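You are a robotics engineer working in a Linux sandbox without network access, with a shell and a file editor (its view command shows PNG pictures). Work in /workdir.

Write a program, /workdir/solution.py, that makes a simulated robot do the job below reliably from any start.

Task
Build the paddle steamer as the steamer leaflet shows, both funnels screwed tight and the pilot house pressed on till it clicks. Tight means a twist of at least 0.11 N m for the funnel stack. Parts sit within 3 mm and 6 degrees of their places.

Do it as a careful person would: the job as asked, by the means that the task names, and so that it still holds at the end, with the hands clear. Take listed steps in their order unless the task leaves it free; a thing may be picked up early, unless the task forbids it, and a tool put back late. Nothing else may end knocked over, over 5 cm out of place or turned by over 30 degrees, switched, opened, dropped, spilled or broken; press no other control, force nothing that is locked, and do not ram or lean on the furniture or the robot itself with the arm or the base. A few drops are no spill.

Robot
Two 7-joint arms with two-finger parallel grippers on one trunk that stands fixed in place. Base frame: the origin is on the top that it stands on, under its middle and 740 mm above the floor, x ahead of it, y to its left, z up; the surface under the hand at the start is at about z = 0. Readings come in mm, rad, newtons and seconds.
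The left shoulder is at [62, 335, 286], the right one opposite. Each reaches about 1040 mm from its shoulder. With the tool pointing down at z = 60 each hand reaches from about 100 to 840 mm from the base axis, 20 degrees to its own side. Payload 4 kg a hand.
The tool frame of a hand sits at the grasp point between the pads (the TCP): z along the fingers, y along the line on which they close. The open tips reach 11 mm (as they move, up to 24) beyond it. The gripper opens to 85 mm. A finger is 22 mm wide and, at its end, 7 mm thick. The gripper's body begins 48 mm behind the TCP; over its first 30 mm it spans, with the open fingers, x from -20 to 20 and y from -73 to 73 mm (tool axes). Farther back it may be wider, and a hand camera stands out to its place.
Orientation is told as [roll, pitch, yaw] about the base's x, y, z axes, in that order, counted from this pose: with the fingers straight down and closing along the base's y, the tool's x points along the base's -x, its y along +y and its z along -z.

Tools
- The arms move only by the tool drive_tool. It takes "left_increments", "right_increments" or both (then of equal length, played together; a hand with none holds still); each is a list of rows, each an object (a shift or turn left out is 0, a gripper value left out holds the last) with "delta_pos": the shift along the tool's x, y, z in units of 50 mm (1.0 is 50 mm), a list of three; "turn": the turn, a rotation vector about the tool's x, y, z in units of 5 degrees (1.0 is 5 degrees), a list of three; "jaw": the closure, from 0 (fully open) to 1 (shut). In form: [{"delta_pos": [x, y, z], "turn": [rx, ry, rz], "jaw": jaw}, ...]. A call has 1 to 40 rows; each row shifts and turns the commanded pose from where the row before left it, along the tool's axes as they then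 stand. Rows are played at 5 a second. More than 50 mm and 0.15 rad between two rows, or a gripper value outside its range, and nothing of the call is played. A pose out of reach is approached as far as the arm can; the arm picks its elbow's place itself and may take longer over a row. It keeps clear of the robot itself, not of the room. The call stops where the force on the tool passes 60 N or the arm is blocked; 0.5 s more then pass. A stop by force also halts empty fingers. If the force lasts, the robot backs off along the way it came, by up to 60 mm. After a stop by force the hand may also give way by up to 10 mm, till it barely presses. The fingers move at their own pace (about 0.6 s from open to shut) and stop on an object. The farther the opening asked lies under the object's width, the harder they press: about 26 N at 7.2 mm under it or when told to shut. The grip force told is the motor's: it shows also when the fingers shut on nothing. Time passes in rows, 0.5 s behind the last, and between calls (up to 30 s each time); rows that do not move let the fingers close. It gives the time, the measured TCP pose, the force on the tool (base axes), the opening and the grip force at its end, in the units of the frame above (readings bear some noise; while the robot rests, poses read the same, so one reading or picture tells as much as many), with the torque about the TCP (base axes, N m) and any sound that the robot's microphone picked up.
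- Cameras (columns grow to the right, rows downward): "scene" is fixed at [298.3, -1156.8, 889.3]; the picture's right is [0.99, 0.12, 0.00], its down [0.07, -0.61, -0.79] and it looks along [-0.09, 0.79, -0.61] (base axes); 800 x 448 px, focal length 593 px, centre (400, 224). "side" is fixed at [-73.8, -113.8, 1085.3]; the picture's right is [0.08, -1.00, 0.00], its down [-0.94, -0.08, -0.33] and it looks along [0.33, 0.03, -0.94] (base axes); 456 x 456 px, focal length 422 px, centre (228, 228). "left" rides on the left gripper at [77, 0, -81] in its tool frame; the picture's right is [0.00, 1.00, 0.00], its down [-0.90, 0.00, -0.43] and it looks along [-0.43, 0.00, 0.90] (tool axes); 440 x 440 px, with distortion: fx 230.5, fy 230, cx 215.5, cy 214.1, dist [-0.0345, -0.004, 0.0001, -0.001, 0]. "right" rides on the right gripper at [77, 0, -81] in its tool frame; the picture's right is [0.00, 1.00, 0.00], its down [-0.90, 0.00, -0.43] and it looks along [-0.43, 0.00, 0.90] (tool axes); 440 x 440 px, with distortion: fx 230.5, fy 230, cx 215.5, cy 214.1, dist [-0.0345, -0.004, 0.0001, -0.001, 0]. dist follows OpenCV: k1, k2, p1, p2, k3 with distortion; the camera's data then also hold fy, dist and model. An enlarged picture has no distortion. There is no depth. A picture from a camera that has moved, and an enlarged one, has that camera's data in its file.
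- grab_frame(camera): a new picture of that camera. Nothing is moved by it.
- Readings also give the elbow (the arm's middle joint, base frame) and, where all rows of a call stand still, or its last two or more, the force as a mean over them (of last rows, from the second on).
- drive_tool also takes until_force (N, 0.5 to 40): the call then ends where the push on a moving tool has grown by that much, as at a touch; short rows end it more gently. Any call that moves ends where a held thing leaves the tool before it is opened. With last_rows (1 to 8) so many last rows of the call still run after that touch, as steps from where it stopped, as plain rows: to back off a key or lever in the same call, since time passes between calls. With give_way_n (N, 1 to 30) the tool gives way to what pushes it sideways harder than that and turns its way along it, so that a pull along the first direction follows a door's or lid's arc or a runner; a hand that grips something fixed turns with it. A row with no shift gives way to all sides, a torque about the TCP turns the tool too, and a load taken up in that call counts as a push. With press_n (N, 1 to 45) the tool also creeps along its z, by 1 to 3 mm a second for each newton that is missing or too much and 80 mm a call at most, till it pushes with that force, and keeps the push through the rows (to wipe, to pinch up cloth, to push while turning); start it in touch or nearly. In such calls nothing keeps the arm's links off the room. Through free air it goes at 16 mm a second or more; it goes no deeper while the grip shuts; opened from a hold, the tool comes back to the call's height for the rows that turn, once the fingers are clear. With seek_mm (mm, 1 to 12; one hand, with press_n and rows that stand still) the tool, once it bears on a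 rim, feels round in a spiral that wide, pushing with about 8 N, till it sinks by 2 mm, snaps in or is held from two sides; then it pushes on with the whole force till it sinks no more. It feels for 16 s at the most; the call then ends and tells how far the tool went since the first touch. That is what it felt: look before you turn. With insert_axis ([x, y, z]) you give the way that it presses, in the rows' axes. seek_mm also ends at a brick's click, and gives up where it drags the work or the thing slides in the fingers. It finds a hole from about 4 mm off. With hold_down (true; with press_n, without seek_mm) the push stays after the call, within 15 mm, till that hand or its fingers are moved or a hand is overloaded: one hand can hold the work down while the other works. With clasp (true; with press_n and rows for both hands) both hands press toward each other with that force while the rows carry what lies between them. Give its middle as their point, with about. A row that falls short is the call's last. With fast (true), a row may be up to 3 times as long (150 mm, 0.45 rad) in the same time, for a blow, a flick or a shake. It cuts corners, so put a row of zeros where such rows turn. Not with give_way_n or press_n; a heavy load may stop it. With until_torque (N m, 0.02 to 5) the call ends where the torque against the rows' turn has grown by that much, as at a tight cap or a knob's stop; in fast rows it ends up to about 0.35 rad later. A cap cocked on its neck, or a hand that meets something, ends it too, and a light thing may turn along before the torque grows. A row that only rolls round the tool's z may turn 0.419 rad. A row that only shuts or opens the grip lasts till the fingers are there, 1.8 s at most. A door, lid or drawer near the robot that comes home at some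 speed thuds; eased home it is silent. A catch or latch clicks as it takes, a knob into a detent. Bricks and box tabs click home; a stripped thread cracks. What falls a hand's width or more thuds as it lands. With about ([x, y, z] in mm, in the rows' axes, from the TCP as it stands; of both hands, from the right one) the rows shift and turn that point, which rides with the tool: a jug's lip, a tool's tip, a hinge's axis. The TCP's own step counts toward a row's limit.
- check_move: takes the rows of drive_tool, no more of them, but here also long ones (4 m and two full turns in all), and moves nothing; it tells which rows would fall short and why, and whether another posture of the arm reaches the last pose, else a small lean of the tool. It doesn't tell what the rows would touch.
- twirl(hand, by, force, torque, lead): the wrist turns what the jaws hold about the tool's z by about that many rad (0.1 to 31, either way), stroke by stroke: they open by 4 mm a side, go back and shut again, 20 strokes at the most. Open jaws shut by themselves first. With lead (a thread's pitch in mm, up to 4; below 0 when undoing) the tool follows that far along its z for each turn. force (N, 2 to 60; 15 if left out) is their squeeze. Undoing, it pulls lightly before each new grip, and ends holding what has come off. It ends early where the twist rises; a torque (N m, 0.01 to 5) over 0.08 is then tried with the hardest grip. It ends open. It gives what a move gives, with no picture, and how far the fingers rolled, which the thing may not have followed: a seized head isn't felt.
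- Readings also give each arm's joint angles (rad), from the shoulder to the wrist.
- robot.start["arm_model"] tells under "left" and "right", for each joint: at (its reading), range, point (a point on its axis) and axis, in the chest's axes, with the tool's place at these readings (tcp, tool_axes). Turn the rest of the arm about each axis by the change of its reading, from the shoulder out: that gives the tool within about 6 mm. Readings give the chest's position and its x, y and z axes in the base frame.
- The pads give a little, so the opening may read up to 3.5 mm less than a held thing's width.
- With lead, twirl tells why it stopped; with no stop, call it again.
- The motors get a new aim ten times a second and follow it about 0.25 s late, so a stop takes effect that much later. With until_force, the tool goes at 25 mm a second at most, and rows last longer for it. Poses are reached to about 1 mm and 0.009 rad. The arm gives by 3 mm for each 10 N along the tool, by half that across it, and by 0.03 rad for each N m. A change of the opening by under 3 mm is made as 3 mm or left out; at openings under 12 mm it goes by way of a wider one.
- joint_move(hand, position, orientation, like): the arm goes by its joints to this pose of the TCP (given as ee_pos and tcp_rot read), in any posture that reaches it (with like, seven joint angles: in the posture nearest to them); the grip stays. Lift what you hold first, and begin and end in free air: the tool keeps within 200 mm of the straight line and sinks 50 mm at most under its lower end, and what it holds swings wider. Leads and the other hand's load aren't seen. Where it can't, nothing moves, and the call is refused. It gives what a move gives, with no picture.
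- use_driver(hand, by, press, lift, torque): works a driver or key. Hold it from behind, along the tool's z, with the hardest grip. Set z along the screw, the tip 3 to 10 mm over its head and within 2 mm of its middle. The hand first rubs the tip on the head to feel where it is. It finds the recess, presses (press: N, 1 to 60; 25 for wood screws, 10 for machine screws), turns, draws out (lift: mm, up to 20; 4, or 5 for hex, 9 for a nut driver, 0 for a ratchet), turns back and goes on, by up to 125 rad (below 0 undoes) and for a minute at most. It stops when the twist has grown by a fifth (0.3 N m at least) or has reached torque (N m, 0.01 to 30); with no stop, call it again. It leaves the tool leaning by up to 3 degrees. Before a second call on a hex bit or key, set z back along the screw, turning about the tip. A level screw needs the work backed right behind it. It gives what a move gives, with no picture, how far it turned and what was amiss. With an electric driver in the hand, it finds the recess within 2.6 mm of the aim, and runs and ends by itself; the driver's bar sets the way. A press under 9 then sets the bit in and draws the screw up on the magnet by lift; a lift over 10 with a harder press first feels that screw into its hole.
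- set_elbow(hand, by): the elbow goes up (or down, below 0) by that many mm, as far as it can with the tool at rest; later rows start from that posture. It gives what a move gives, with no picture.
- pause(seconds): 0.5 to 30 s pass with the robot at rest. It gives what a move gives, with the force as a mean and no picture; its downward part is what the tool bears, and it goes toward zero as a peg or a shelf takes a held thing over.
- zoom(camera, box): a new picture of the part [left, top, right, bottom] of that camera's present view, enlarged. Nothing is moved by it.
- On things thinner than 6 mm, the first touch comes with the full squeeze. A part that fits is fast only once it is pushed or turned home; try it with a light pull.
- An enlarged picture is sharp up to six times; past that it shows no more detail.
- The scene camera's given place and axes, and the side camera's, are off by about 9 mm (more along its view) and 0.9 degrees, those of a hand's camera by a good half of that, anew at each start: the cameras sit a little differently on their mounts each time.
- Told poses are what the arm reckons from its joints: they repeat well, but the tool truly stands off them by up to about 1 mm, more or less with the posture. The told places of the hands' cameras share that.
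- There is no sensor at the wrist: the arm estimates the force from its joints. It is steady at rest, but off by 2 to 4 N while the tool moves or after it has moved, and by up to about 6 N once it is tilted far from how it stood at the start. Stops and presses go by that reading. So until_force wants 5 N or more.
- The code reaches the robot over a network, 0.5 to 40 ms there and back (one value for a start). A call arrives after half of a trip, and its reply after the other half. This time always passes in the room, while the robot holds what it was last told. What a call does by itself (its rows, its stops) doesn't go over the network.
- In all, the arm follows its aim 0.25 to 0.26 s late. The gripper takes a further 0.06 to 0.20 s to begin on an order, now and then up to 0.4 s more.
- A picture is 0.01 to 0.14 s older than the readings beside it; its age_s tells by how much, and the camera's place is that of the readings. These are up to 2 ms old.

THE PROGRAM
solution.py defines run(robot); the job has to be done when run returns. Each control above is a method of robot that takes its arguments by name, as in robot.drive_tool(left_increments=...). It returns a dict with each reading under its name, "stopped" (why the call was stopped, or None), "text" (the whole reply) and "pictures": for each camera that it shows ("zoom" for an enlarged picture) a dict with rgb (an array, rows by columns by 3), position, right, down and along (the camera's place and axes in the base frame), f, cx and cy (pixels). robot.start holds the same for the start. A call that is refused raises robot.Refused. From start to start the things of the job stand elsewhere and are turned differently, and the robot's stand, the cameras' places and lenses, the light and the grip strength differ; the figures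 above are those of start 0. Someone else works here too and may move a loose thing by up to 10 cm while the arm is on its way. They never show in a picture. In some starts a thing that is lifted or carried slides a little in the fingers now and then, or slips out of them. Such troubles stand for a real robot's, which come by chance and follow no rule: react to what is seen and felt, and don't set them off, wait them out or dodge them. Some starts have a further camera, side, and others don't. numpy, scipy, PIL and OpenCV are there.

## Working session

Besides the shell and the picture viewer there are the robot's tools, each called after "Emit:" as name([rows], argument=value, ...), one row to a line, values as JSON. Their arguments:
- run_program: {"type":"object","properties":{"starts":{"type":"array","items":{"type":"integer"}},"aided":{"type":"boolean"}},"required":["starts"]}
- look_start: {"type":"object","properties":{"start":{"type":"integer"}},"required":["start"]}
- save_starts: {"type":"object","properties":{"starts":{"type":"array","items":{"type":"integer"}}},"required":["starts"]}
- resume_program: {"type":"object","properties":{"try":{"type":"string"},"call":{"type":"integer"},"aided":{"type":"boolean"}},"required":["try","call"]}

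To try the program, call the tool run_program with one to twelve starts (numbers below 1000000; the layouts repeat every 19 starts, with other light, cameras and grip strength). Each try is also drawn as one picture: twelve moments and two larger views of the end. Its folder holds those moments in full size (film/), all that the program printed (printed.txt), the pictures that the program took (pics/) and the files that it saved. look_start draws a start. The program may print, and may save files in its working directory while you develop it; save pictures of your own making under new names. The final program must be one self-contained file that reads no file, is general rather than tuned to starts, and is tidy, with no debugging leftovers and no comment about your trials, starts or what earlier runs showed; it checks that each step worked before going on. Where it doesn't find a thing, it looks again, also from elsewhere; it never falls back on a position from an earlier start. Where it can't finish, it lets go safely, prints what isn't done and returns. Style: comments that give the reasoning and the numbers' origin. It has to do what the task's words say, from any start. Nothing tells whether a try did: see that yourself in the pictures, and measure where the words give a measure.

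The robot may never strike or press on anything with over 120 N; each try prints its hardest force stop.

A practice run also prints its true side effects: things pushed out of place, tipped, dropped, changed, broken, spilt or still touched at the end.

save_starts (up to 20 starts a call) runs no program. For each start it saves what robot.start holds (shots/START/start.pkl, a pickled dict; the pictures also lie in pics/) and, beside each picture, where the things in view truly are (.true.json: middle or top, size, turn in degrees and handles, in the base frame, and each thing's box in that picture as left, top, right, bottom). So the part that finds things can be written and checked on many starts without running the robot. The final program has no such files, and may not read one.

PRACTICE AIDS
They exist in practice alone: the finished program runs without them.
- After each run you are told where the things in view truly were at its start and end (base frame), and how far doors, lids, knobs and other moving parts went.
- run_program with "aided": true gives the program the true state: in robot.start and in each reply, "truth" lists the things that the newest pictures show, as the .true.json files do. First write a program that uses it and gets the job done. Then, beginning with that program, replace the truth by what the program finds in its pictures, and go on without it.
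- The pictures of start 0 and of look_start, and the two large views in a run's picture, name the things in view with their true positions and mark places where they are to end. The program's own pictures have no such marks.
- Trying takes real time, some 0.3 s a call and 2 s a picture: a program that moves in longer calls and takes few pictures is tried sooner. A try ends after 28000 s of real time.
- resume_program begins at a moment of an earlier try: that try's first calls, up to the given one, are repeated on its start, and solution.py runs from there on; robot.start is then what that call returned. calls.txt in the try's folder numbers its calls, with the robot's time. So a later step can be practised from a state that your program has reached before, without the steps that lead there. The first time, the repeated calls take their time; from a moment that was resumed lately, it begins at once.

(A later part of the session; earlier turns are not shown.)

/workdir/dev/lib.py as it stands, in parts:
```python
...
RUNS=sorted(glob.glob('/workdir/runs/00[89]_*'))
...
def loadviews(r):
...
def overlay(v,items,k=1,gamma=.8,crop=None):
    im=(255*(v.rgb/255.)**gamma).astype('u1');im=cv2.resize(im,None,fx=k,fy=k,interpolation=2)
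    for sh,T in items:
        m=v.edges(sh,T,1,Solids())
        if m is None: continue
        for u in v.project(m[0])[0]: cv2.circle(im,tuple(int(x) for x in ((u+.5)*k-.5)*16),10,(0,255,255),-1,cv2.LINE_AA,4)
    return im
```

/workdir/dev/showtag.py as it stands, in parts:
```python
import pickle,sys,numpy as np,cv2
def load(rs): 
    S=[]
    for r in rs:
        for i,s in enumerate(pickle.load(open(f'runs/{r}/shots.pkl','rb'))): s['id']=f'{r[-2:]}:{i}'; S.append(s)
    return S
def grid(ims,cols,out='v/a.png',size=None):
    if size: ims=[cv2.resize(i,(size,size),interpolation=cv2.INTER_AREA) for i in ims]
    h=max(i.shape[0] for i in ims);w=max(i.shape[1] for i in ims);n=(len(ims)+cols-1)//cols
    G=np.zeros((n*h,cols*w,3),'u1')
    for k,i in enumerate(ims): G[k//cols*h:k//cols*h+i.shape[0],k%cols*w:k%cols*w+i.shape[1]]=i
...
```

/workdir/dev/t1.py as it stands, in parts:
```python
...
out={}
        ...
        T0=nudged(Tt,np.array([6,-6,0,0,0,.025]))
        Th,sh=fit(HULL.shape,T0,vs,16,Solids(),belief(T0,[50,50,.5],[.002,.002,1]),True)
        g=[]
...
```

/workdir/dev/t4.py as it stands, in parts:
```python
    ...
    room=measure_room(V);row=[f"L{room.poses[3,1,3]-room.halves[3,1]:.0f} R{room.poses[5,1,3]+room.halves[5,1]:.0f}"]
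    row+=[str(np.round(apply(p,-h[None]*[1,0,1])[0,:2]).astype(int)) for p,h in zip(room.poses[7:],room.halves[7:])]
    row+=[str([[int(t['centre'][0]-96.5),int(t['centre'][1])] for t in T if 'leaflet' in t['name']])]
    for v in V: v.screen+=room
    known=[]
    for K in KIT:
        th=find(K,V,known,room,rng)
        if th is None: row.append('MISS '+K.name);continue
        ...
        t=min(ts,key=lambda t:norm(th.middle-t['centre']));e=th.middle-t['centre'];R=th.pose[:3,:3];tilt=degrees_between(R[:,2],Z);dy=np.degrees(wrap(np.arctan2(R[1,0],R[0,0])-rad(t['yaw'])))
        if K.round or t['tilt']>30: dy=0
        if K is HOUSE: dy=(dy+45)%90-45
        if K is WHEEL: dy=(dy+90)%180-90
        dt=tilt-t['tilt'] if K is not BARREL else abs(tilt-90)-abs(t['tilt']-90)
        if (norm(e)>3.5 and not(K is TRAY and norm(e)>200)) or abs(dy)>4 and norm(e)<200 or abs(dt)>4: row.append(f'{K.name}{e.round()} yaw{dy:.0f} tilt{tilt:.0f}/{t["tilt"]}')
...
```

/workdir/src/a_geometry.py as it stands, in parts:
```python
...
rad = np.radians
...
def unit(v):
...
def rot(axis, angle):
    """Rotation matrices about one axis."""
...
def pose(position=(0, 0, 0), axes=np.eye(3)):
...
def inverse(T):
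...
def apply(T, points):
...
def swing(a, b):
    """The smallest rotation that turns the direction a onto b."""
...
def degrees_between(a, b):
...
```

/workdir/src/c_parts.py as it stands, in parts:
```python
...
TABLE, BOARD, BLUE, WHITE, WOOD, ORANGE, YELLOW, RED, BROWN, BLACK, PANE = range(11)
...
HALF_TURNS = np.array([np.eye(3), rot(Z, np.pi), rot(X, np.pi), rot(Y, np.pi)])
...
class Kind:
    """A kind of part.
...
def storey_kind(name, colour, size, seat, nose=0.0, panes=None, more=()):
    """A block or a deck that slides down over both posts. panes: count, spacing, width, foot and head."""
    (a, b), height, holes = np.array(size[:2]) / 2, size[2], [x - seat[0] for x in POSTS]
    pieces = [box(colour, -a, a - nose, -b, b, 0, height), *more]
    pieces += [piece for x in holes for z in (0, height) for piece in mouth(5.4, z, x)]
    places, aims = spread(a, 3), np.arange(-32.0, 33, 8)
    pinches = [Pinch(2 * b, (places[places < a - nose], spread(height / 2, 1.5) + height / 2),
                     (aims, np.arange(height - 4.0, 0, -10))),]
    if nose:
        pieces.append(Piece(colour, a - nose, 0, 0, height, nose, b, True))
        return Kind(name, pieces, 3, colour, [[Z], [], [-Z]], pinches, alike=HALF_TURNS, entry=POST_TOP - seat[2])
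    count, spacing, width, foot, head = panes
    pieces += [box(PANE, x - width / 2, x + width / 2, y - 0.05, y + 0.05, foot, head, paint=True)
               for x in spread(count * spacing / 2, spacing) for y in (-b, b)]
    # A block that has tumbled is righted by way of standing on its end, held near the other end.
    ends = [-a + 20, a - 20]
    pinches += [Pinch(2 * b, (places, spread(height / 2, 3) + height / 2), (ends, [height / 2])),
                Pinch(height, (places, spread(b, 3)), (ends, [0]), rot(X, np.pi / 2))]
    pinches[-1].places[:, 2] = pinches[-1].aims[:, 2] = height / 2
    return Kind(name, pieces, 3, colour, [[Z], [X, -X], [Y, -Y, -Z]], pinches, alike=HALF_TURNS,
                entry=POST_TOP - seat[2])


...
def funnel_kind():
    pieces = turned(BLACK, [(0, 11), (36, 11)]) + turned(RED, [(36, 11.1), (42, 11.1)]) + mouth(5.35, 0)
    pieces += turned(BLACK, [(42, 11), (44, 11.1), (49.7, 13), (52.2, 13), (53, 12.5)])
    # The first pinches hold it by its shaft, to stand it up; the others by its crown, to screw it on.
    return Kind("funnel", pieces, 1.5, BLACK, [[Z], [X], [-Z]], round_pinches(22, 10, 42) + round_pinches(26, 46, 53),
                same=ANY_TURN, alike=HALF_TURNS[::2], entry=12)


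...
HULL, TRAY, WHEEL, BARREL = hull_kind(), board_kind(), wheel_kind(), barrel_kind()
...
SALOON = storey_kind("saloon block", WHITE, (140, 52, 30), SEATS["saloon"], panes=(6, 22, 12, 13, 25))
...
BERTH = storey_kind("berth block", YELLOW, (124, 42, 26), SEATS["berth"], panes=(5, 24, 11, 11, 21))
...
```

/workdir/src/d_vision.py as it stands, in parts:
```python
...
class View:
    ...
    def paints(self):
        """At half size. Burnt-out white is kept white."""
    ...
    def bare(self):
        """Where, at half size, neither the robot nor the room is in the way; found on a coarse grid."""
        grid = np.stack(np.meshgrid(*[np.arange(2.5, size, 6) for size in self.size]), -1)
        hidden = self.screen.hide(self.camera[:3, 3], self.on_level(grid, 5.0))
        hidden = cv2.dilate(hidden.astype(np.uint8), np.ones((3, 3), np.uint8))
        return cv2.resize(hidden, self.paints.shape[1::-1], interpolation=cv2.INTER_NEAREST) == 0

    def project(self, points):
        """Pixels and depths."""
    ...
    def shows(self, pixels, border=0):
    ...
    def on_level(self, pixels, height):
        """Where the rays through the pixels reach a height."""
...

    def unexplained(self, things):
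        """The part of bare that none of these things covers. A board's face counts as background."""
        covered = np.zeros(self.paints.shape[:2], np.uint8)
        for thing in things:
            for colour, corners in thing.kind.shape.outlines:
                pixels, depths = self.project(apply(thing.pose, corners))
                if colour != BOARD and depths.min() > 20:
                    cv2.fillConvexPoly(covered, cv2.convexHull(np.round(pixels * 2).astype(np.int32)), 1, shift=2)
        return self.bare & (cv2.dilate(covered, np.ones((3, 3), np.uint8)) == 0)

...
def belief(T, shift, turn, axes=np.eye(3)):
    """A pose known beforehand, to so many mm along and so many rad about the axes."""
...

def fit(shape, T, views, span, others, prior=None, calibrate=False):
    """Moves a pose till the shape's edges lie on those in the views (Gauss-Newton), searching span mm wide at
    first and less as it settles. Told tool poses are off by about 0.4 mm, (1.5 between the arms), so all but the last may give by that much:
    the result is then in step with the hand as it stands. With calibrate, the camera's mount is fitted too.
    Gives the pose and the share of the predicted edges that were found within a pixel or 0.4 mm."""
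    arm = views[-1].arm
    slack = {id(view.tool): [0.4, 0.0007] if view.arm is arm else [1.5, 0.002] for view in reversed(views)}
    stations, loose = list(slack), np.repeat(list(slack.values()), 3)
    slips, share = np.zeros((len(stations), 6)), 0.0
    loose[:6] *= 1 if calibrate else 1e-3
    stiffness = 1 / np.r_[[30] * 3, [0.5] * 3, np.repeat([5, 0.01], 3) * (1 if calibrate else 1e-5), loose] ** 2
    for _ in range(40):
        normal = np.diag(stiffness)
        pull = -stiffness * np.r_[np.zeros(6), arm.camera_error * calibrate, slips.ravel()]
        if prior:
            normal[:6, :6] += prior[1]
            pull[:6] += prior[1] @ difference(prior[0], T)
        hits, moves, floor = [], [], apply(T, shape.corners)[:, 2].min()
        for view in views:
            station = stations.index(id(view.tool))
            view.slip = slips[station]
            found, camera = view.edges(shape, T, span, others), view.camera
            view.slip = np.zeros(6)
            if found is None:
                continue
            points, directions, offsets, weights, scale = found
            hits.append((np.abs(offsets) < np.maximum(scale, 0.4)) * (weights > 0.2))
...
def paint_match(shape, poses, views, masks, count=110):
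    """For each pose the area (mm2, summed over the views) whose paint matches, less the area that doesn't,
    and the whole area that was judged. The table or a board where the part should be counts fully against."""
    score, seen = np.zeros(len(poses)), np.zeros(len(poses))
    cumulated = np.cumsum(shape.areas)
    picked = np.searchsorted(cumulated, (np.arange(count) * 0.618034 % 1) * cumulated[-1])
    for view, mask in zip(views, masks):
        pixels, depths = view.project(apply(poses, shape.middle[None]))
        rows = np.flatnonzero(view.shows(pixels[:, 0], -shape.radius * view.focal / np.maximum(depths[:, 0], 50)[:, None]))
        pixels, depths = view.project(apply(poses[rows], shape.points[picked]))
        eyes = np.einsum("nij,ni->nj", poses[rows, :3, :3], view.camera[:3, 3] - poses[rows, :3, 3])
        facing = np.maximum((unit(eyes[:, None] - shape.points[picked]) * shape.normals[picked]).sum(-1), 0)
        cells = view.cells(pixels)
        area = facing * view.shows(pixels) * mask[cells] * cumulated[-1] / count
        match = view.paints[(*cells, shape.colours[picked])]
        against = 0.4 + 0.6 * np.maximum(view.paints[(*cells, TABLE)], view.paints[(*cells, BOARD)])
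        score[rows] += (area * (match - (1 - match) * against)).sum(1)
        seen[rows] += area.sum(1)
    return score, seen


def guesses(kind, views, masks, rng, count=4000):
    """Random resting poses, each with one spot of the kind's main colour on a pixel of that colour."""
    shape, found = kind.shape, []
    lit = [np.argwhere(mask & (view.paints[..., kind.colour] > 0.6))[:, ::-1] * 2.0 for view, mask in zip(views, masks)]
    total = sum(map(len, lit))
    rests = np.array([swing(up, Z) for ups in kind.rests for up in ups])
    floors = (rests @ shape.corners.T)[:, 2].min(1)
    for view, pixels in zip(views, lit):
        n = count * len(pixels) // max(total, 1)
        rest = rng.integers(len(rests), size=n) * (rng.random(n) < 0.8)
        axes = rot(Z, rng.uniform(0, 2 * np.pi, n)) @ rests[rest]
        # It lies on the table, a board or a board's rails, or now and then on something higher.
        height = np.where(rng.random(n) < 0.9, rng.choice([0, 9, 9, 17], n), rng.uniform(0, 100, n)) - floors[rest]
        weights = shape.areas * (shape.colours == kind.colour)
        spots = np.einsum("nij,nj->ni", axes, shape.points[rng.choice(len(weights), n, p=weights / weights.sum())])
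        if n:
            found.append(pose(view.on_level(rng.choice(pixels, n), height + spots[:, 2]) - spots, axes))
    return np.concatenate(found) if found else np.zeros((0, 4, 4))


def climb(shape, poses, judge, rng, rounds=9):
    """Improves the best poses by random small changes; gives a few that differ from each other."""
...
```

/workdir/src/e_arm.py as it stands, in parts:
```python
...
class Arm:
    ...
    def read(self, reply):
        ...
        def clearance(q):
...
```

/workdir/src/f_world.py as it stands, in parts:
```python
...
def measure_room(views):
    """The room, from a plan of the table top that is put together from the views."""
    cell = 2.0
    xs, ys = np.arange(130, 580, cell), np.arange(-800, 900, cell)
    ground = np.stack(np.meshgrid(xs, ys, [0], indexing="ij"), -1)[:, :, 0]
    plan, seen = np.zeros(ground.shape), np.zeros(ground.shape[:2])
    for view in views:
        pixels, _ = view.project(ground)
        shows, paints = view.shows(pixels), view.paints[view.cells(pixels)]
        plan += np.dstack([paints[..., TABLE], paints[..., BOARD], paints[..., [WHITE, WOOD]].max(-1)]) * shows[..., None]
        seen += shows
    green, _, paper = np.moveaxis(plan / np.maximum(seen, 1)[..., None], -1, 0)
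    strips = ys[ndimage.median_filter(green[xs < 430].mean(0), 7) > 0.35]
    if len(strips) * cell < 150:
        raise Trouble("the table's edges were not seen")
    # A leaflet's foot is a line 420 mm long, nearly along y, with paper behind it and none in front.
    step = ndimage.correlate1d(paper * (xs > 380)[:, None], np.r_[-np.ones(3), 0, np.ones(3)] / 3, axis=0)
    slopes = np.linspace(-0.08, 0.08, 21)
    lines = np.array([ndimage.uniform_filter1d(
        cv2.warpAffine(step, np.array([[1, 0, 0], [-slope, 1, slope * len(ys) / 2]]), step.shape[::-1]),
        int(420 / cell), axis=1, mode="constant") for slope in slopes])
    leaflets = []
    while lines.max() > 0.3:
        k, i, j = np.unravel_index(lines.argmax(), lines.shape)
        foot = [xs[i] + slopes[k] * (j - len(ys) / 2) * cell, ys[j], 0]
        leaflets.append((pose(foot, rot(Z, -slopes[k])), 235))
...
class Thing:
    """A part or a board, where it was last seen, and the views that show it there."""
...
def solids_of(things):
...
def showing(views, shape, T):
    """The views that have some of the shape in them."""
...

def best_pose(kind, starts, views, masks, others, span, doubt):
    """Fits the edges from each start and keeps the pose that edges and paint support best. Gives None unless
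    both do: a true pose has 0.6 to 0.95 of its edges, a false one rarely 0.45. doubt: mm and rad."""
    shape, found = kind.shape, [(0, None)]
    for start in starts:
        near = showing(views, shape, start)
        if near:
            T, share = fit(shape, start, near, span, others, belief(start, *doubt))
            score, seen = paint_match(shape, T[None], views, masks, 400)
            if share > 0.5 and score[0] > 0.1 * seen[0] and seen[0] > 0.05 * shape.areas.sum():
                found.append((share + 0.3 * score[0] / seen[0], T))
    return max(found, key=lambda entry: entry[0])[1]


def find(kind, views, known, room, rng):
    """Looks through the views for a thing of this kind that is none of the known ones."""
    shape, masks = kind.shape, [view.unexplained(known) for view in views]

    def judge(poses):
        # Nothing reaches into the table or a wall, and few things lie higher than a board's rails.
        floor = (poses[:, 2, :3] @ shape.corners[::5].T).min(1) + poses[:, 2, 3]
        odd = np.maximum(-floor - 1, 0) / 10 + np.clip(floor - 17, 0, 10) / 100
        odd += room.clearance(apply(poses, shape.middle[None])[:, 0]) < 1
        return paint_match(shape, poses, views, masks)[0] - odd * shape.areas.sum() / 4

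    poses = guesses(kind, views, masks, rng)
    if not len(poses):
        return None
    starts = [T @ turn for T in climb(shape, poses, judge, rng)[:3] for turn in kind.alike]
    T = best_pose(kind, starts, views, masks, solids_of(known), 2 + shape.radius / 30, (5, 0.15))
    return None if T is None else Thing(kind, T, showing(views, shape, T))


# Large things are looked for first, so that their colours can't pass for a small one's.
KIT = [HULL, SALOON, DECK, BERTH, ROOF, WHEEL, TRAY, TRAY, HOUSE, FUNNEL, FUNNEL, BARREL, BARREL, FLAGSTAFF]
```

```bash
cd /workdir && python - <<'E'
s=open('src/f_world.py').read()
s=s.replace("""ndimage.correlate1d(paper * (xs > 380)[:, None], np.r_[-np.ones(3), 0, np.ones(3)] / 3, axis=0)
""","""ndimage.correlate1d(paper, np.r_[-np.ones(3), 0, np.ones(3)] / 3, axis=0)
    step *= np.outer(xs > 380, (ys > strips.min()) & (ys < strips.max()))
""")
s=s.replace("""        plan += np.dstack([paints[..., TABLE], paints[..., BOARD], paints[..., [WHITE, WOOD]].max(-1)]) * shows[..., None]
        seen += shows
    green, _, paper = np.moveaxis(plan / np.maximum(seen, 1)[..., None], -1, 0)
""","""        plan += np.array([paints[..., TABLE], paints[..., [WHITE, WOOD]].max(-1), np.ones(shows.shape)]) * shows
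    green, paper = plan[:2] / np.maximum(plan[2], 1)
""")
s=s.replace("plan, seen = np.zeros(ground.shape), np.zeros(ground.shape[:2])","plan = np.zeros((3, len(xs), len(ys)))")
i=s.index("def best_pose");j=s.index("def find(")
s=s[:i]+'''def levelled(kind, T):
    """T tipped onto the nearest way of resting, if that is near; a round thing rests on any side."""
    up = T[2, :3]
    ups = np.array([up for ups in kind.rests for up in ups])
    if kind.round:
        ups = np.array([Z, -Z, unit(up * [1, 1, 0])])
    if kind is WHEEL:
        ups = rot(Y, rad(np.arange(0, 360, 45))) @ Z
    rest = ups[(ups @ up).argmax()]
    if degrees_between(rest, up) > 25:
        return T
    middle = pose(kind.shape.middle)
    return pose((T @ middle)[:3, 3], swing(T[:3, :3] @ rest, Z) @ T[:3, :3]) @ inverse(middle)


def support(kind, T, share, views, masks):
    """How well a fitted pose is borne out, or 0 if it isn't. A true pose has 0.55 to 0.95 of its edges, and
    each paint that should be in sight shows in its place."""
    score, seen, matched = paint_match(kind.shape, T[None], views, masks, 500)
    seen, matched = seen[0], matched[0]
    plain = (seen > 0.04 * seen.sum()) & (np.arange(len(seen)) != PANE)
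    if share < 0.5 or seen.sum() < 0.05 * kind.shape.areas.sum() or (matched < 0.25 * seen)[plain].any():
        return 0.0
    return share + 0.3 * score[0] / seen.sum() if score[0] > 0 else 0.0


'''+s[j:]
i=s.index("    starts = [T @ turn");j=s.index("# Large things")
s=s[:i]+'''    others, best, found = solids_of(known), 0.0, None
    for start in [T @ turn for T in climb(shape, poses, judge, rng)[:3] for turn in kind.alike]:
        near = showing(views, shape, start)
        if near:
            prior = belief(levelled(kind, start), 10, [0.05, 0.05, 0.3])
            T, share = fit(shape, start, near, 2 + shape.radius / 20, others, prior, ground=room + others)
            # From above, a block looks much the same either way up; it is far more often upright.
            merit = support(kind, T, share, views, masks) * (1 + 0.04 * T[2, 2] * (kind in (SALOON, BERTH)))
            if DEBUG: print(kind.name, apply(T, shape.middle[None])[0], Rotation.from_matrix(T[:3,:3]).as_euler('ZYZ',degrees=True), round(share,2), round(merit,2), *paint_match(shape, T[None], views, masks, 500))
            if merit > best:
                best, found = merit, Thing(kind, T, near)
    return found

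DEBUG=False
'''+s[j:]
open('src/f_world.py','w').write(s)
s=open('src/d_vision.py').read()
s=s.replace("prior=None, calibrate=False):","prior=None, ground=None, calibrate=False):")
s=s.replace("""With calibrate, the camera's mount is fitted too.""","""With ground, it is to touch those solids; with
    calibrate, the camera's mount is fitted too.""")
s=s.replace("""        hits, moves, floor = [], [], apply(T, shape.corners)[:, 2].min()
""","""        corners = apply(T, shape.corners)
        hits, moves, floor = [], [], corners[:, 2].min()
        if ground:
            gaps = ground.clearance(corners[::3], reach=25)
            row, gap = np.r_[Z, np.cross(corners[::3][gaps.argmin()] - T[:3, 3], Z)], gaps.min()
            normal[:6, :6] += np.outer(row, row) / (1 + (gap / 4) ** 2)
            pull[:6] -= row * gap / (1 + (gap / 4) ** 2)
""")
s=s.replace('''less the area that doesn't,
    and the whole area that was judged. The table or a board where the part should be counts fully against."""
    score, seen = np.zeros(len(poses)), np.zeros(len(poses))
''','''less the area that doesn't
    (the table or a board in its place counts fully against); and by paint, the areas judged and matched."""
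    score, (seen, matched) = np.zeros(len(poses)), np.zeros((2, len(poses), PANE + 1))
''')
s=s.replace("""        seen[rows] += area.sum(1)
    return score, seen
""","""        seen[rows] += area @ by_paint
        matched[rows] += (area * match) @ by_paint
    return score, seen, matched
""")
s=s.replace("""    for view, mask in zip(views, masks):
        pixels, depths = view.project(apply(poses, shape.middle[None]))""","""    by_paint = np.eye(PANE + 1)[shape.colours[picked]]
    for view, mask in zip(views, masks):
        pixels, depths = view.project(apply(poses, shape.middle[None]))""")
open('src/d_vision.py','w').write(s)
s=open('src/c_parts.py').read()
s=s.replace("[[Z], [], [-Z]], pinches, alike=HALF_TURNS,","[[Z]], pinches, alike=HALF_TURNS[:2],")
open('src/c_parts.py','w').write(s)
s=open('dev/t1.py').read().replace("[.002,.002,1]),True)","[.002,.002,1]),calibrate=True)");open('dev/t1.py','w').write(s)
s=open('dev/t4.py').read()
s=s.replace("""    row+=[str(np.round(apply(p,-h[None]*[1,0,1])[0,:2]).astype(int)) for p,h in zip(room.poses[7:],room.halves[7:])]
    row+=[str([[int(t['centre'][0]-96.5),int(t['centre'][1])] for t in T if 'leaflet' in t['name']])]
""","""    row+=[str(len(room.poses)-7)]
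""")
s=s.replace("        th=find(","        DEBUG=K.name==os.environ.get('K');th=find(")
s=s.replace("        if K.round or t['tilt']>30: dy=0","        if K.round or t['tilt']>30 and K is not WHEEL: dy=0")
s=s.replace("if K is not BARREL else","if K is not BARREL and K is not WHEEL else ((tilt-t['tilt']+22)%45-22) if K is WHEEL else")
s=s.replace("    W[r]=","    if len(sys.argv)>1: IM+=[overlay(v,[(t.kind.shape,t.pose) for t in known]) for v in V]\n    W[r]=").replace("W={}","W={};IM=[]")
s+="else: grid(IM,4)\n"
open('dev/t4.py','w').write(s)
E
python dev/t4.py
```

```text
38 L539 R-639 2 MISS barrel MISS barrel 24s
39 L641 R-539 2 MISS pilot house MISS barrel MISS barrel 22s
40 L739 R-435 2 paddle wheel[ 2.  2. -5.] yaw2 tilt3/0 MISS barrel MISS barrel 20s
41 L545 R-639 2 saloon block[-2.  3. -3.] yaw0 tilt2/0 berth block[-1. -2. -2.] yaw180 tilt1/0 MISS barrel MISS barrel 24s
42 L695 R-487 2 saloon block[ 2.  5. -1.] yaw-0 tilt1/0 promenade deck[ 2.  4. -1.] yaw-1 tilt2/0 paddle wheel[3. 4. 1.] yaw-1 tilt1/0 MISS funnel MISS barrel MISS barrel 25s
43 L643 R-537 2 saloon block[-4.  5. -3.] yaw-0 tilt2/0 promenade deck[-2.  4.  1.] yaw0 tilt2/0 MISS barrel MISS barrel 22s
44 L645 R-539 2 MISS barrel MISS barrel MISS flagstaff 20s
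45 L695 R-487 2 saloon block[-0.  4.  0.] yaw0 tilt2/0 promenade deck[ -5.   6. -11.] yaw-1 tilt6/0 berth block[-2. -0.  0.] yaw179 tilt7/8 paddle wheel[1. 4. 2.] yaw-0 tilt1/135 MISS pilot house funnel[-1. -1. -2.] yaw0 tilt98/103 MISS barrel MISS barrel 23s
46 L593 R-587 2 berth block[ 0.  1. -0.] yaw180 tilt179/0 MISS barrel MISS barrel 22s
47 L739 R-437 2 MISS barrel MISS barrel 21s
48 L641 R-537 2 MISS barrel MISS barrel flagstaff[-151.  685.  -10.] yaw0 tilt89/67 21s
49 L545 R-637 2 pilot house[-1. -3. -4.] yaw-1 tilt5/0 funnel[-2. -1. -3.] yaw0 tilt87/88 MISS barrel MISS barrel 18s
50 L543 R-639 2 saloon block[-1.  2. -3.] yaw-0 tilt1/0 berth block[-1. -3. -2.] yaw0 tilt1/0 MISS paddle wheel MISS pilot house MISS barrel MISS barrel 23s
51 L695 R-487 2 MISS barrel MISS barrel 20s
52 L545 R-637 2 berth block[-2.  0. -1.] yaw180 tilt6/8 paddle wheel[-0.  3. -2.] yaw-0 tilt1/0 funnel[-0.  2.  1.] yaw0 tilt91/87 MISS barrel MISS barrel 22s
53 L743 R-437 2 promenade deck[ 1.  3. -3.] yaw-0 tilt4/0 paddle wheel[ 1.  4. -8.] yaw0 tilt2/0 MISS barrel MISS barrel 19s
54 L743 R-435 2 MISS barrel MISS barrel 25s
55 L541 R-637 2 berth block[-1. -2. -4.] yaw-0 tilt3/0 MISS pilot house MISS barrel MISS barrel MISS flagstaff 25s
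56 L741 R-435 2 saloon block[-1.  3. -4.] yaw1 tilt1/0 paddle wheel[ 1.  2. -3.] yaw0 tilt1/0 MISS barrel MISS barrel 21s
```

```bash
cd /workdir && K=barrel python dev/t4.py 45 | cut -c1-260 | head -8;  K="pilot house" python dev/t4.py 45 50 | cut -c1-260
```

```text
barrel [169.61 313.99  16.09] [-113.64    3.     78.5 ] 0.65 0.0 [979.56] [[   0.      0.      0.      0.      0.      0.      0.      0.   1595.42  155.44    0.  ]] [[   0.      0.      0.      0.      0.      0.      0.      0.   1257.26   15.91    0.  ]]
barrel [169.6  314.01  16.08] [-109.16    2.95 -113.36] 0.64 0.0 [941.58] [[   0.      0.      0.      0.      0.      0.      0.      0.   1562.82  147.98    0.  ]] [[   0.      0.      0.      0.      0.      0.      0.      0.   1218.58   18.47    0.  ]]
barrel [169.58 314.01  16.06] [-109.42    2.91  105.83] 0.64 0.0 [980.18] [[   0.      0.      0.      0.      0.      0.      0.      0.   1586.45  154.2     0.  ]] [[   0.      0.      0.      0.      0.      0.      0.      0.   1254.17   15.23    0.  ]]
barrel [169.61 313.99  16.09] [-114.61    3.02  -10.89] 0.65 0.0 [962.5] [[   0.      0.      0.      0.      0.      0.      0.      0.   1581.33  155.3     0.  ]] [[   0.      0.      0.      0.      0.      0.      0.      0.   1239.59   17.79    0.  ]]
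barrel [169.61 314.02  16.07] [-110.38    2.98   73.99] 0.64 0.0 [968.33] [[   0.      0.      0.      0.      0.      0.      0.      0.   1593.54  155.17    0.  ]] [[   0.      0.      0.      0.      0.      0.      0.      0.   1251.97   16.31    0.  ]]
barrel [169.58 314.02  16.06] [-110.68    2.98  -81.57] 0.65 0.0 [924.5] [[   0.      0.      0.      0.      0.      0.      0.      0.   1565.79  148.31    0.  ]] [[   0.      0.      0.      0.      0.      0.      0.      0.   1214.55   15.25    0.  ]]
45 L695 R-487 2 saloon block[-0.  4.  0.] yaw0 tilt2/0 promenade deck[-2.  3. -1.] yaw-0 tilt2/0 berth block[-2. -0.  0.] yaw179 tilt7/8 paddle wheel[1. 4. 2.] yaw0 tilt1/135 MISS pilot house funnel[-1. -1. -2.] yaw0 tilt96/103 MISS barrel MISS barrel 24s
pilot house [ 323.26 -203.77   24.64] [123.78   0.85  29.62] 0.76 0.0 [1856.69] [[   0.      0.      0.    699.42    0.      0.      0.   2343.      0.      0.    306.69]] [[   0.      0.      0.     55.67    0.      0.      0.   2314.12    0.      0.     61.8
pilot house [ 323.26 -203.78   24.66] [122.3    0.85 121.13] 0.76 0.0 [1859.39] [[   0.      0.      0.    705.07    0.      0.      0.   2343.86    0.      0.    312.86]] [[   0.      0.      0.     60.11    0.      0.      0.   2317.49    0.      0.     68. 
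pilot house [ 323.27 -203.76   24.64] [127.55   0.81 -64.16] 0.75 0.0 [1867.27] [[   0.      0.      0.    667.77    0.      0.      0.   2357.69    0.      0.    313.24]] [[   0.      0.      0.     50.99    0.      0.      0.   2323.68    0.      0.     61.9
45 L695 R-487 2 saloon block[-0.  4.  0.] yaw0 tilt2/0 promenade deck[-2.  3. -1.] yaw-0 tilt2/0 berth block[-2. -0.  0.] yaw179 tilt7/8 paddle wheel[1. 4. 2.] yaw0 tilt1/135 MISS pilot house funnel[-1. -1. -2.] yaw0 tilt96/103 MISS barrel MISS barrel 22s
pilot house [ 377.26 -525.8    13.25] [-55.01  85.76 179.71] 0.8 1.02 [1386.76] [[   0.      0.      0.   1241.68    0.      0.      0.    291.33    0.     66.38  311.3 ]] [[   0.      0.      0.   1164.2     0.      0.      0.    119.95    0.      5.69  275.3
pilot house [ 377.27 -525.78   13.29] [-54.97  85.73 179.71] 0.8 1.02 [1398.58] [[   0.      0.      0.   1241.06    0.      0.      0.    291.03    0.     66.21  311.42]] [[   0.      0.      0.   1168.28    0.      0.      0.    119.92    0.      5.68  277.4
pilot house [ 377.26 -525.73   13.33] [-55.02  85.76 179.74] 0.8 1.02 [1381.39] [[   0.      0.      0.   1241.89    0.      0.      0.    291.38    0.     66.38  311.4 ]] [[   0.      0.      0.   1162.98    0.      0.      0.    117.97    0.      5.69  275.4
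50 L543 R-639 2 berth block[-1. -3. -2.] yaw0 tilt1/0 MISS barrel MISS barrel 23s
```

View /workdir/v/a.png

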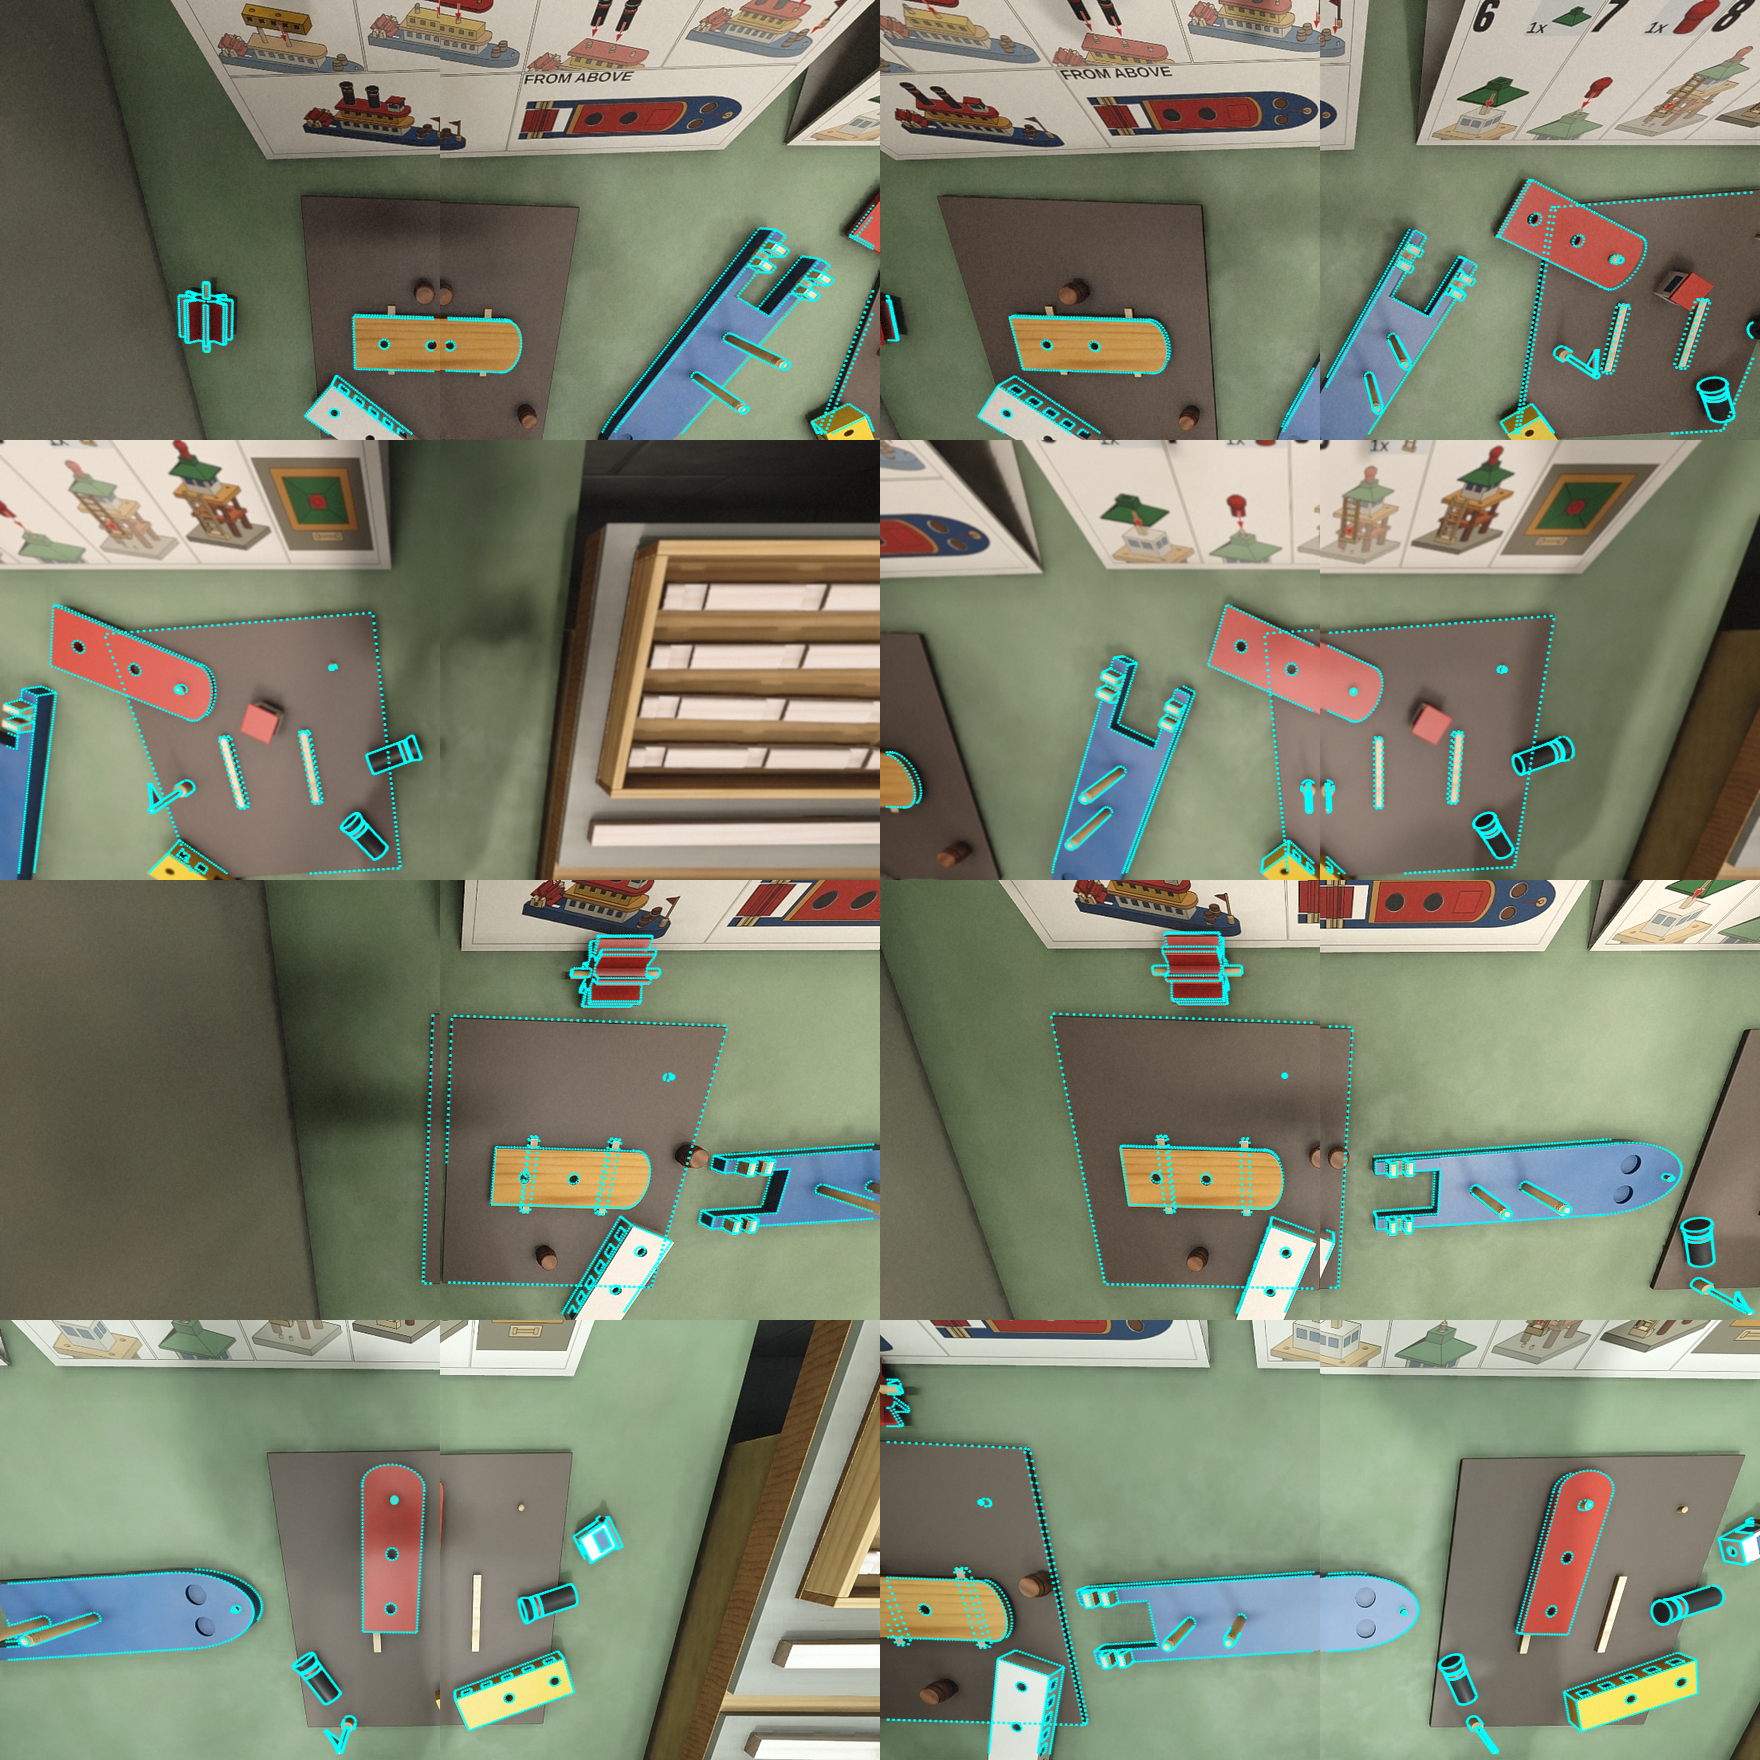

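```bash
cd /workdir && python - <<'E'
s=open('src/d_vision.py').read()
s=s.replace("self.on_level(grid, 5.0))","self.on_level(grid, 45.0))")
s=s.replace('''    def unexplained(self, things):
        """The part of bare that none of these things covers. A board's face counts as background."""''','''    def unexplained(self, things, sought):
        """The part of bare that none of these things covers. A board's face is background to a part."""''')
s=s.replace("if colour != BOARD and depths","if (colour != BOARD or sought is TRAY) and depths")
s=s.replace("""        spots = np.einsum("nij,nj->ni", axes, shape.points[rng.choice(len(weights), n, p=weights / weights.sum())])
""","""        spots = rng.choice(len(weights), (n, 3), p=weights / weights.sum())
        spots = spots[np.arange(n), (shape.normals[spots] * axes[:, None, 2]).sum(-1).argmax(1)]  # facing up
        spots = np.einsum("nij,nj->ni", axes, shape.points[spots])
""")
open('src/d_vision.py','w').write(s)
s=open('src/f_world.py').read()
s=s.replace("view.unexplained(known)","view.unexplained(known, kind)")
s=s.replace("""    plain = (seen > 0.04 * seen.sum()) & (np.arange(len(seen)) != PANE)
""","""    plain = (seen > 0.04 * seen.sum()) & np.isin(np.arange(len(seen)), [kind.colour, RED])
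""").replace("each paint that should be in sight shows in its place","its main paint and any red show in their places")
s=s.replace("odd += room.clearance(apply(poses, shape.middle[None])[:, 0]) < 1","odd += 10 * (room.clearance(apply(poses, shape.middle[None])[:, 0]) < 1)")
open('src/f_world.py','w').write(s)
s=open('src/c_parts.py').read()
s=s.replace('Kind("funnel", pieces, 1.5, BLACK,','Kind("funnel", pieces, 1.5, RED,')
open('src/c_parts.py','w').write(s)
E
python dev/t4.py
```

```text
38 L539 R-639 2 MISS pilot house barrel[ 2. -3. -2.] yaw0 tilt2/0 barrel[-0. -5.  1.] yaw0 tilt5/0 21s
39 L641 R-539 2 board[1. 2. 5.] yaw0 tilt1/0 pilot house[ 2. -1. -3.] yaw-0 tilt0/0 barrel[-1.  2.  1.] yaw0 tilt11/0 18s
40 L739 R-435 2 paddle wheel[ 2.  2. -4.] yaw1 tilt3/0 board[2. 3. 5.] yaw0 tilt0/0 MISS barrel MISS barrel MISS flagstaff 21s
41 L545 R-639 2 saloon block[-2.  3. -3.] yaw0 tilt2/0 MISS barrel MISS flagstaff 19s
42 L695 R-487 2 saloon block[ 2.  5. -2.] yaw-1 tilt2/0 promenade deck[ 2.  4. -1.] yaw-1 tilt3/0 paddle wheel[3. 4. 1.] yaw-1 tilt1/0 board[3. 3. 2.] yaw-0 tilt0/0 MISS funnel MISS flagstaff 19s
43 L643 R-537 2 saloon block[-4.  3. -3.] yaw1 tilt3/0 MISS flagstaff 20s
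44 L645 R-539 2 board[1. 3. 4.] yaw-180 tilt1/0 barrel[-1. -0.  2.] yaw0 tilt5/0 MISS flagstaff 21s
45 L695 R-487 2 saloon block[-0.  4.  1.] yaw0 tilt2/0 promenade deck[-2.  4.  1.] yaw1 tilt2/0 berth block[-2. -0.  0.] yaw179 tilt7/8 paddle wheel[1. 4. 2.] yaw0 tilt1/135 board[1. 3. 4.] yaw-180 tilt1/0 funnel[-1. -1. -2.] yaw0 tilt96/103 barrel[ 2.  2. -2.] yaw0 tilt6/0 23s
46 L593 R-587 2 paddle wheel[1. 1. 0.] yaw-17 tilt48/21 MISS flagstaff 22s
47 L739 R-437 2 board[ 1. -3. -0.] yaw-180 tilt0/0 MISS pilot house barrel[ 2. -3. -2.] yaw0 tilt0/0 MISS flagstaff 19s
48 L641 R-537 2 board[2. 4. 2.] yaw-0 tilt1/0 MISS flagstaff 21s
49 L545 R-637 2 MISS barrel 21s
50 L543 R-639 2 saloon block[-1.  2. -3.] yaw-0 tilt1/0 berth block[-1. -3. -2.] yaw0 tilt1/0 MISS board MISS pilot house MISS flagstaff 24s
51 L695 R-487 2 board[0. 4. 5.] yaw0 tilt0/0 MISS barrel 20s
52 L545 R-637 2 promenade deck[-1.  4. -0.] yaw0 tilt4/0 paddle wheel[-0.  3. -2.] yaw-0 tilt1/0 22s
53 L743 R-437 2 paddle wheel[ 1.  4. -8.] yaw1 tilt2/0 MISS barrel 19s
54 L743 R-435 2 board[2. 4. 5.] yaw0 tilt0/0 barrel[-1. -1.  4.] yaw0 tilt1/0 MISS flagstaff 23s
55 L541 R-637 2 saloon block[-1.  3. -2.] yaw0 tilt1/0 berth block[-1. -2. -3.] yaw-0 tilt3/0 barrel[ 0. -3. -1.] yaw0 tilt1/0 MISS flagstaff 23s
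56 L741 R-435 2 saloon block[-1.  3. -4.] yaw1 tilt2/0 paddle wheel[ 1.  2. -3.] yaw-0 tilt45/0 20s
```

```bash
cd /workdir && sed -i "s/, \*paint_match(shape, T\[None\], views, masks, 500))/, [(i,int(a),int(b)) for i,(a,b) in enumerate(zip(*[x[0] for x in paint_match(shape, T[None], views, masks, 500)[1:]])) if a>0])/" src/f_world.py; K=flagstaff python dev/t4.py 43 44 | cut -c1-200; K="pilot house" python dev/t4.py 38 47 | cut -c1-200;  K=barrel python dev/t4.py 40 53 | cut -c1-200; python - <<'E'
exec(open('/workdir/dev/lib.py').read())
arms,V,T=loadviews(RUNS[2]);arms,V2,T=loadviews(RUNS[5]);ims=[]
PAL=np.array([[0,120,0],[110,90,80],[0,0,255],[255,255,255],[255,220,150],[255,140,0],[255,255,0],[255,0,0],[160,40,160],[0,255,255],[0,0,0]])
for v in (V[0],V[2],V[17],V2[19]):
    p=v.paints[...,:10];ims+=[v.rgb,cv2.resize((PAL[p.argmax(-1)]*p.max(-1)[...,None]).astype('u1'),None,fx=2,fy=2,interpolation=0)]
grid(ims,4,size=400)
E
```

```text
flagstaff [ 286.07 -526.79   55.31] [174.13  89.21  -0.97] 0.1 0.0 [(4, 764, 716), (7, 121, 0), (9, 6, 0)]
flagstaff [ 170.76 -166.27   44.73] [ 5.73  0.89 14.74] 0.86 0.0 [(4, 1142, 846), (7, 64, 0)]
flagstaff [510.65 -11.2   34.42] [90.96 90.98 -5.99] 0.49 0.0 [(4, 1256, 946), (7, 137, 0), (9, 29, 0)]
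43 L643 R-537 2 saloon block[-4.  5. -3.] yaw-0 tilt2/0 MISS pilot house MISS flagstaff 21s
flagstaff [512.85  -8.11  29.92] [92.69 94.08 -5.3 ] 0.34 0.0 [(4, 1337, 1012), (7, 145, 0), (9, 33, 0)]
flagstaff [ 291.59 -532.16   43.5 ] [-179.74   90.04    0.68] 0.11 0.0 [(4, 973, 863), (7, 124, 0), (9, 13, 0)]
flagstaff [ 267.56 -530.02   52.66] [176.34  89.98  -0.05] 0.09 0.0 [(4, 739, 699), (7, 125, 0), (9, 8, 0)]
44 L645 R-539 2 board[1. 3. 2.] yaw0 tilt0/0 barrel[-1. -0.  1.] yaw0 tilt5/0 MISS flagstaff 19s
pilot house [515.49 180.09  38.17] [ 23.7  145.51 -54.79] 0.2 0.0 [(3, 2501, 1981), (7, 768, 89), (9, 289, 0), (10, 266, 9)]
pilot house [513.22 177.47  49.27] [-70.29 176.06  20.16] 0.36 0.0 [(3, 2222, 1716), (7, 1187, 192), (9, 278, 0), (10, 312, 5)]
pilot house [517.18 187.17  35.48] [  6.   167.99 108.85] 0.28 0.0 [(3, 1998, 1841), (7, 886, 78), (9, 290, 8), (10, 204, 10)]
38 L539 R-639 2 MISS pilot house barrel[ 2. -3. -2.] yaw0 tilt2/0 barrel[-0. -5.  1.] yaw0 tilt5/0 22s
pilot house [517.44 208.84  38.51] [  9.27  85.38 174.7 ] 0.33 0.0 [(3, 1525, 1335), (7, 77, 0), (9, 44, 0), (10, 667, 291)]
pilot house [514.95 225.69  48.87] [  0.08  89.01 179.19] 0.36 0.0 [(3, 1301, 1095), (7, 79, 0), (9, 51, 1), (10, 528, 386)]
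pilot house [514.76 215.85  50.11] [ 12.33  79.94 173.37] 0.31 0.0 [(3, 1344, 1116), (7, 21, 0), (9, 24, 0), (10, 545, 278)]
47 L739 R-437 2 board[ 1. -3. -0.] yaw-180 tilt0/0 MISS pilot house barrel[ 2. -3. -2.] yaw0 tilt0/0 MISS flagstaff 22s
barrel [385.16 436.    28.62] [-25.53   4.4  -54.49] 0.37 0.0 [(8, 864, 789), (9, 77, 9)]
barrel [385.7  433.07  27.01] [49.21  3.51 40.81] 0.43 0.0 [(8, 872, 780), (9, 78, 11)]
barrel [385.57 436.09  28.65] [-24.96   5.48 -97.86] 0.39 0.0 [(8, 862, 792), (9, 78, 8)]
barrel [386.8  435.57  29.25] [-50.63   3.76 -70.59] 0.39 0.0 [(8, 858, 792), (9, 77, 0)]
barrel [385.57 435.97  28.7 ] [ -25.51    6.09 -150.63] 0.39 0.0 [(8, 858, 788), (9, 78, 6)]
barrel [386.8  435.61  29.26] [-52.04   3.86 139.4 ] 0.39 0.0 [(8, 850, 790), (9, 74, 0)]
40 L739 R-435 2 saloon block[ 1. -2. -4.] yaw0 tilt3/0 paddle wheel[ 2.  2. -4.] yaw1 tilt3/0 board[2. 3. 5.] yaw0 tilt0/0 MISS barrel MISS barrel 20s
barrel [389.94 415.96  30.15] [  21.93    1.75 -112.56] 0.28 0.0 [(8, 916, 814), (9, 87, 7)]
barrel [391.29 412.67  25.79] [96.75  1.05 22.3 ] 0.38 0.0 [(8, 971, 795), (9, 89, 5)]
barrel [391.89 412.31  23.6 ] [114.     6.66  69.4 ] 0.46 0.0 [(8, 980, 771), (9, 99, 12)]
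barrel [392.66 415.87  26.7 ] [-90.94  89.55 172.64] 0.34 0.0 [(8, 1258, 777), (9, 185, 2)]
barrel [390.07 414.41  30.53] [88.77  4.04 32.07] 0.32 0.0 [(8, 948, 809), (9, 93, 5)]
barrel [391.16 413.63  31.47] [ 70.32   7.29 156.27] 0.38 0.0 [(8, 979, 833), (9, 101, 4)]
53 L743 R-437 2 paddle wheel[ 1.  4. -8.] yaw1 tilt2/0 board[2. 1. 3.] yaw-0 tilt2/0 MISS barrel MISS barrel 18s
```

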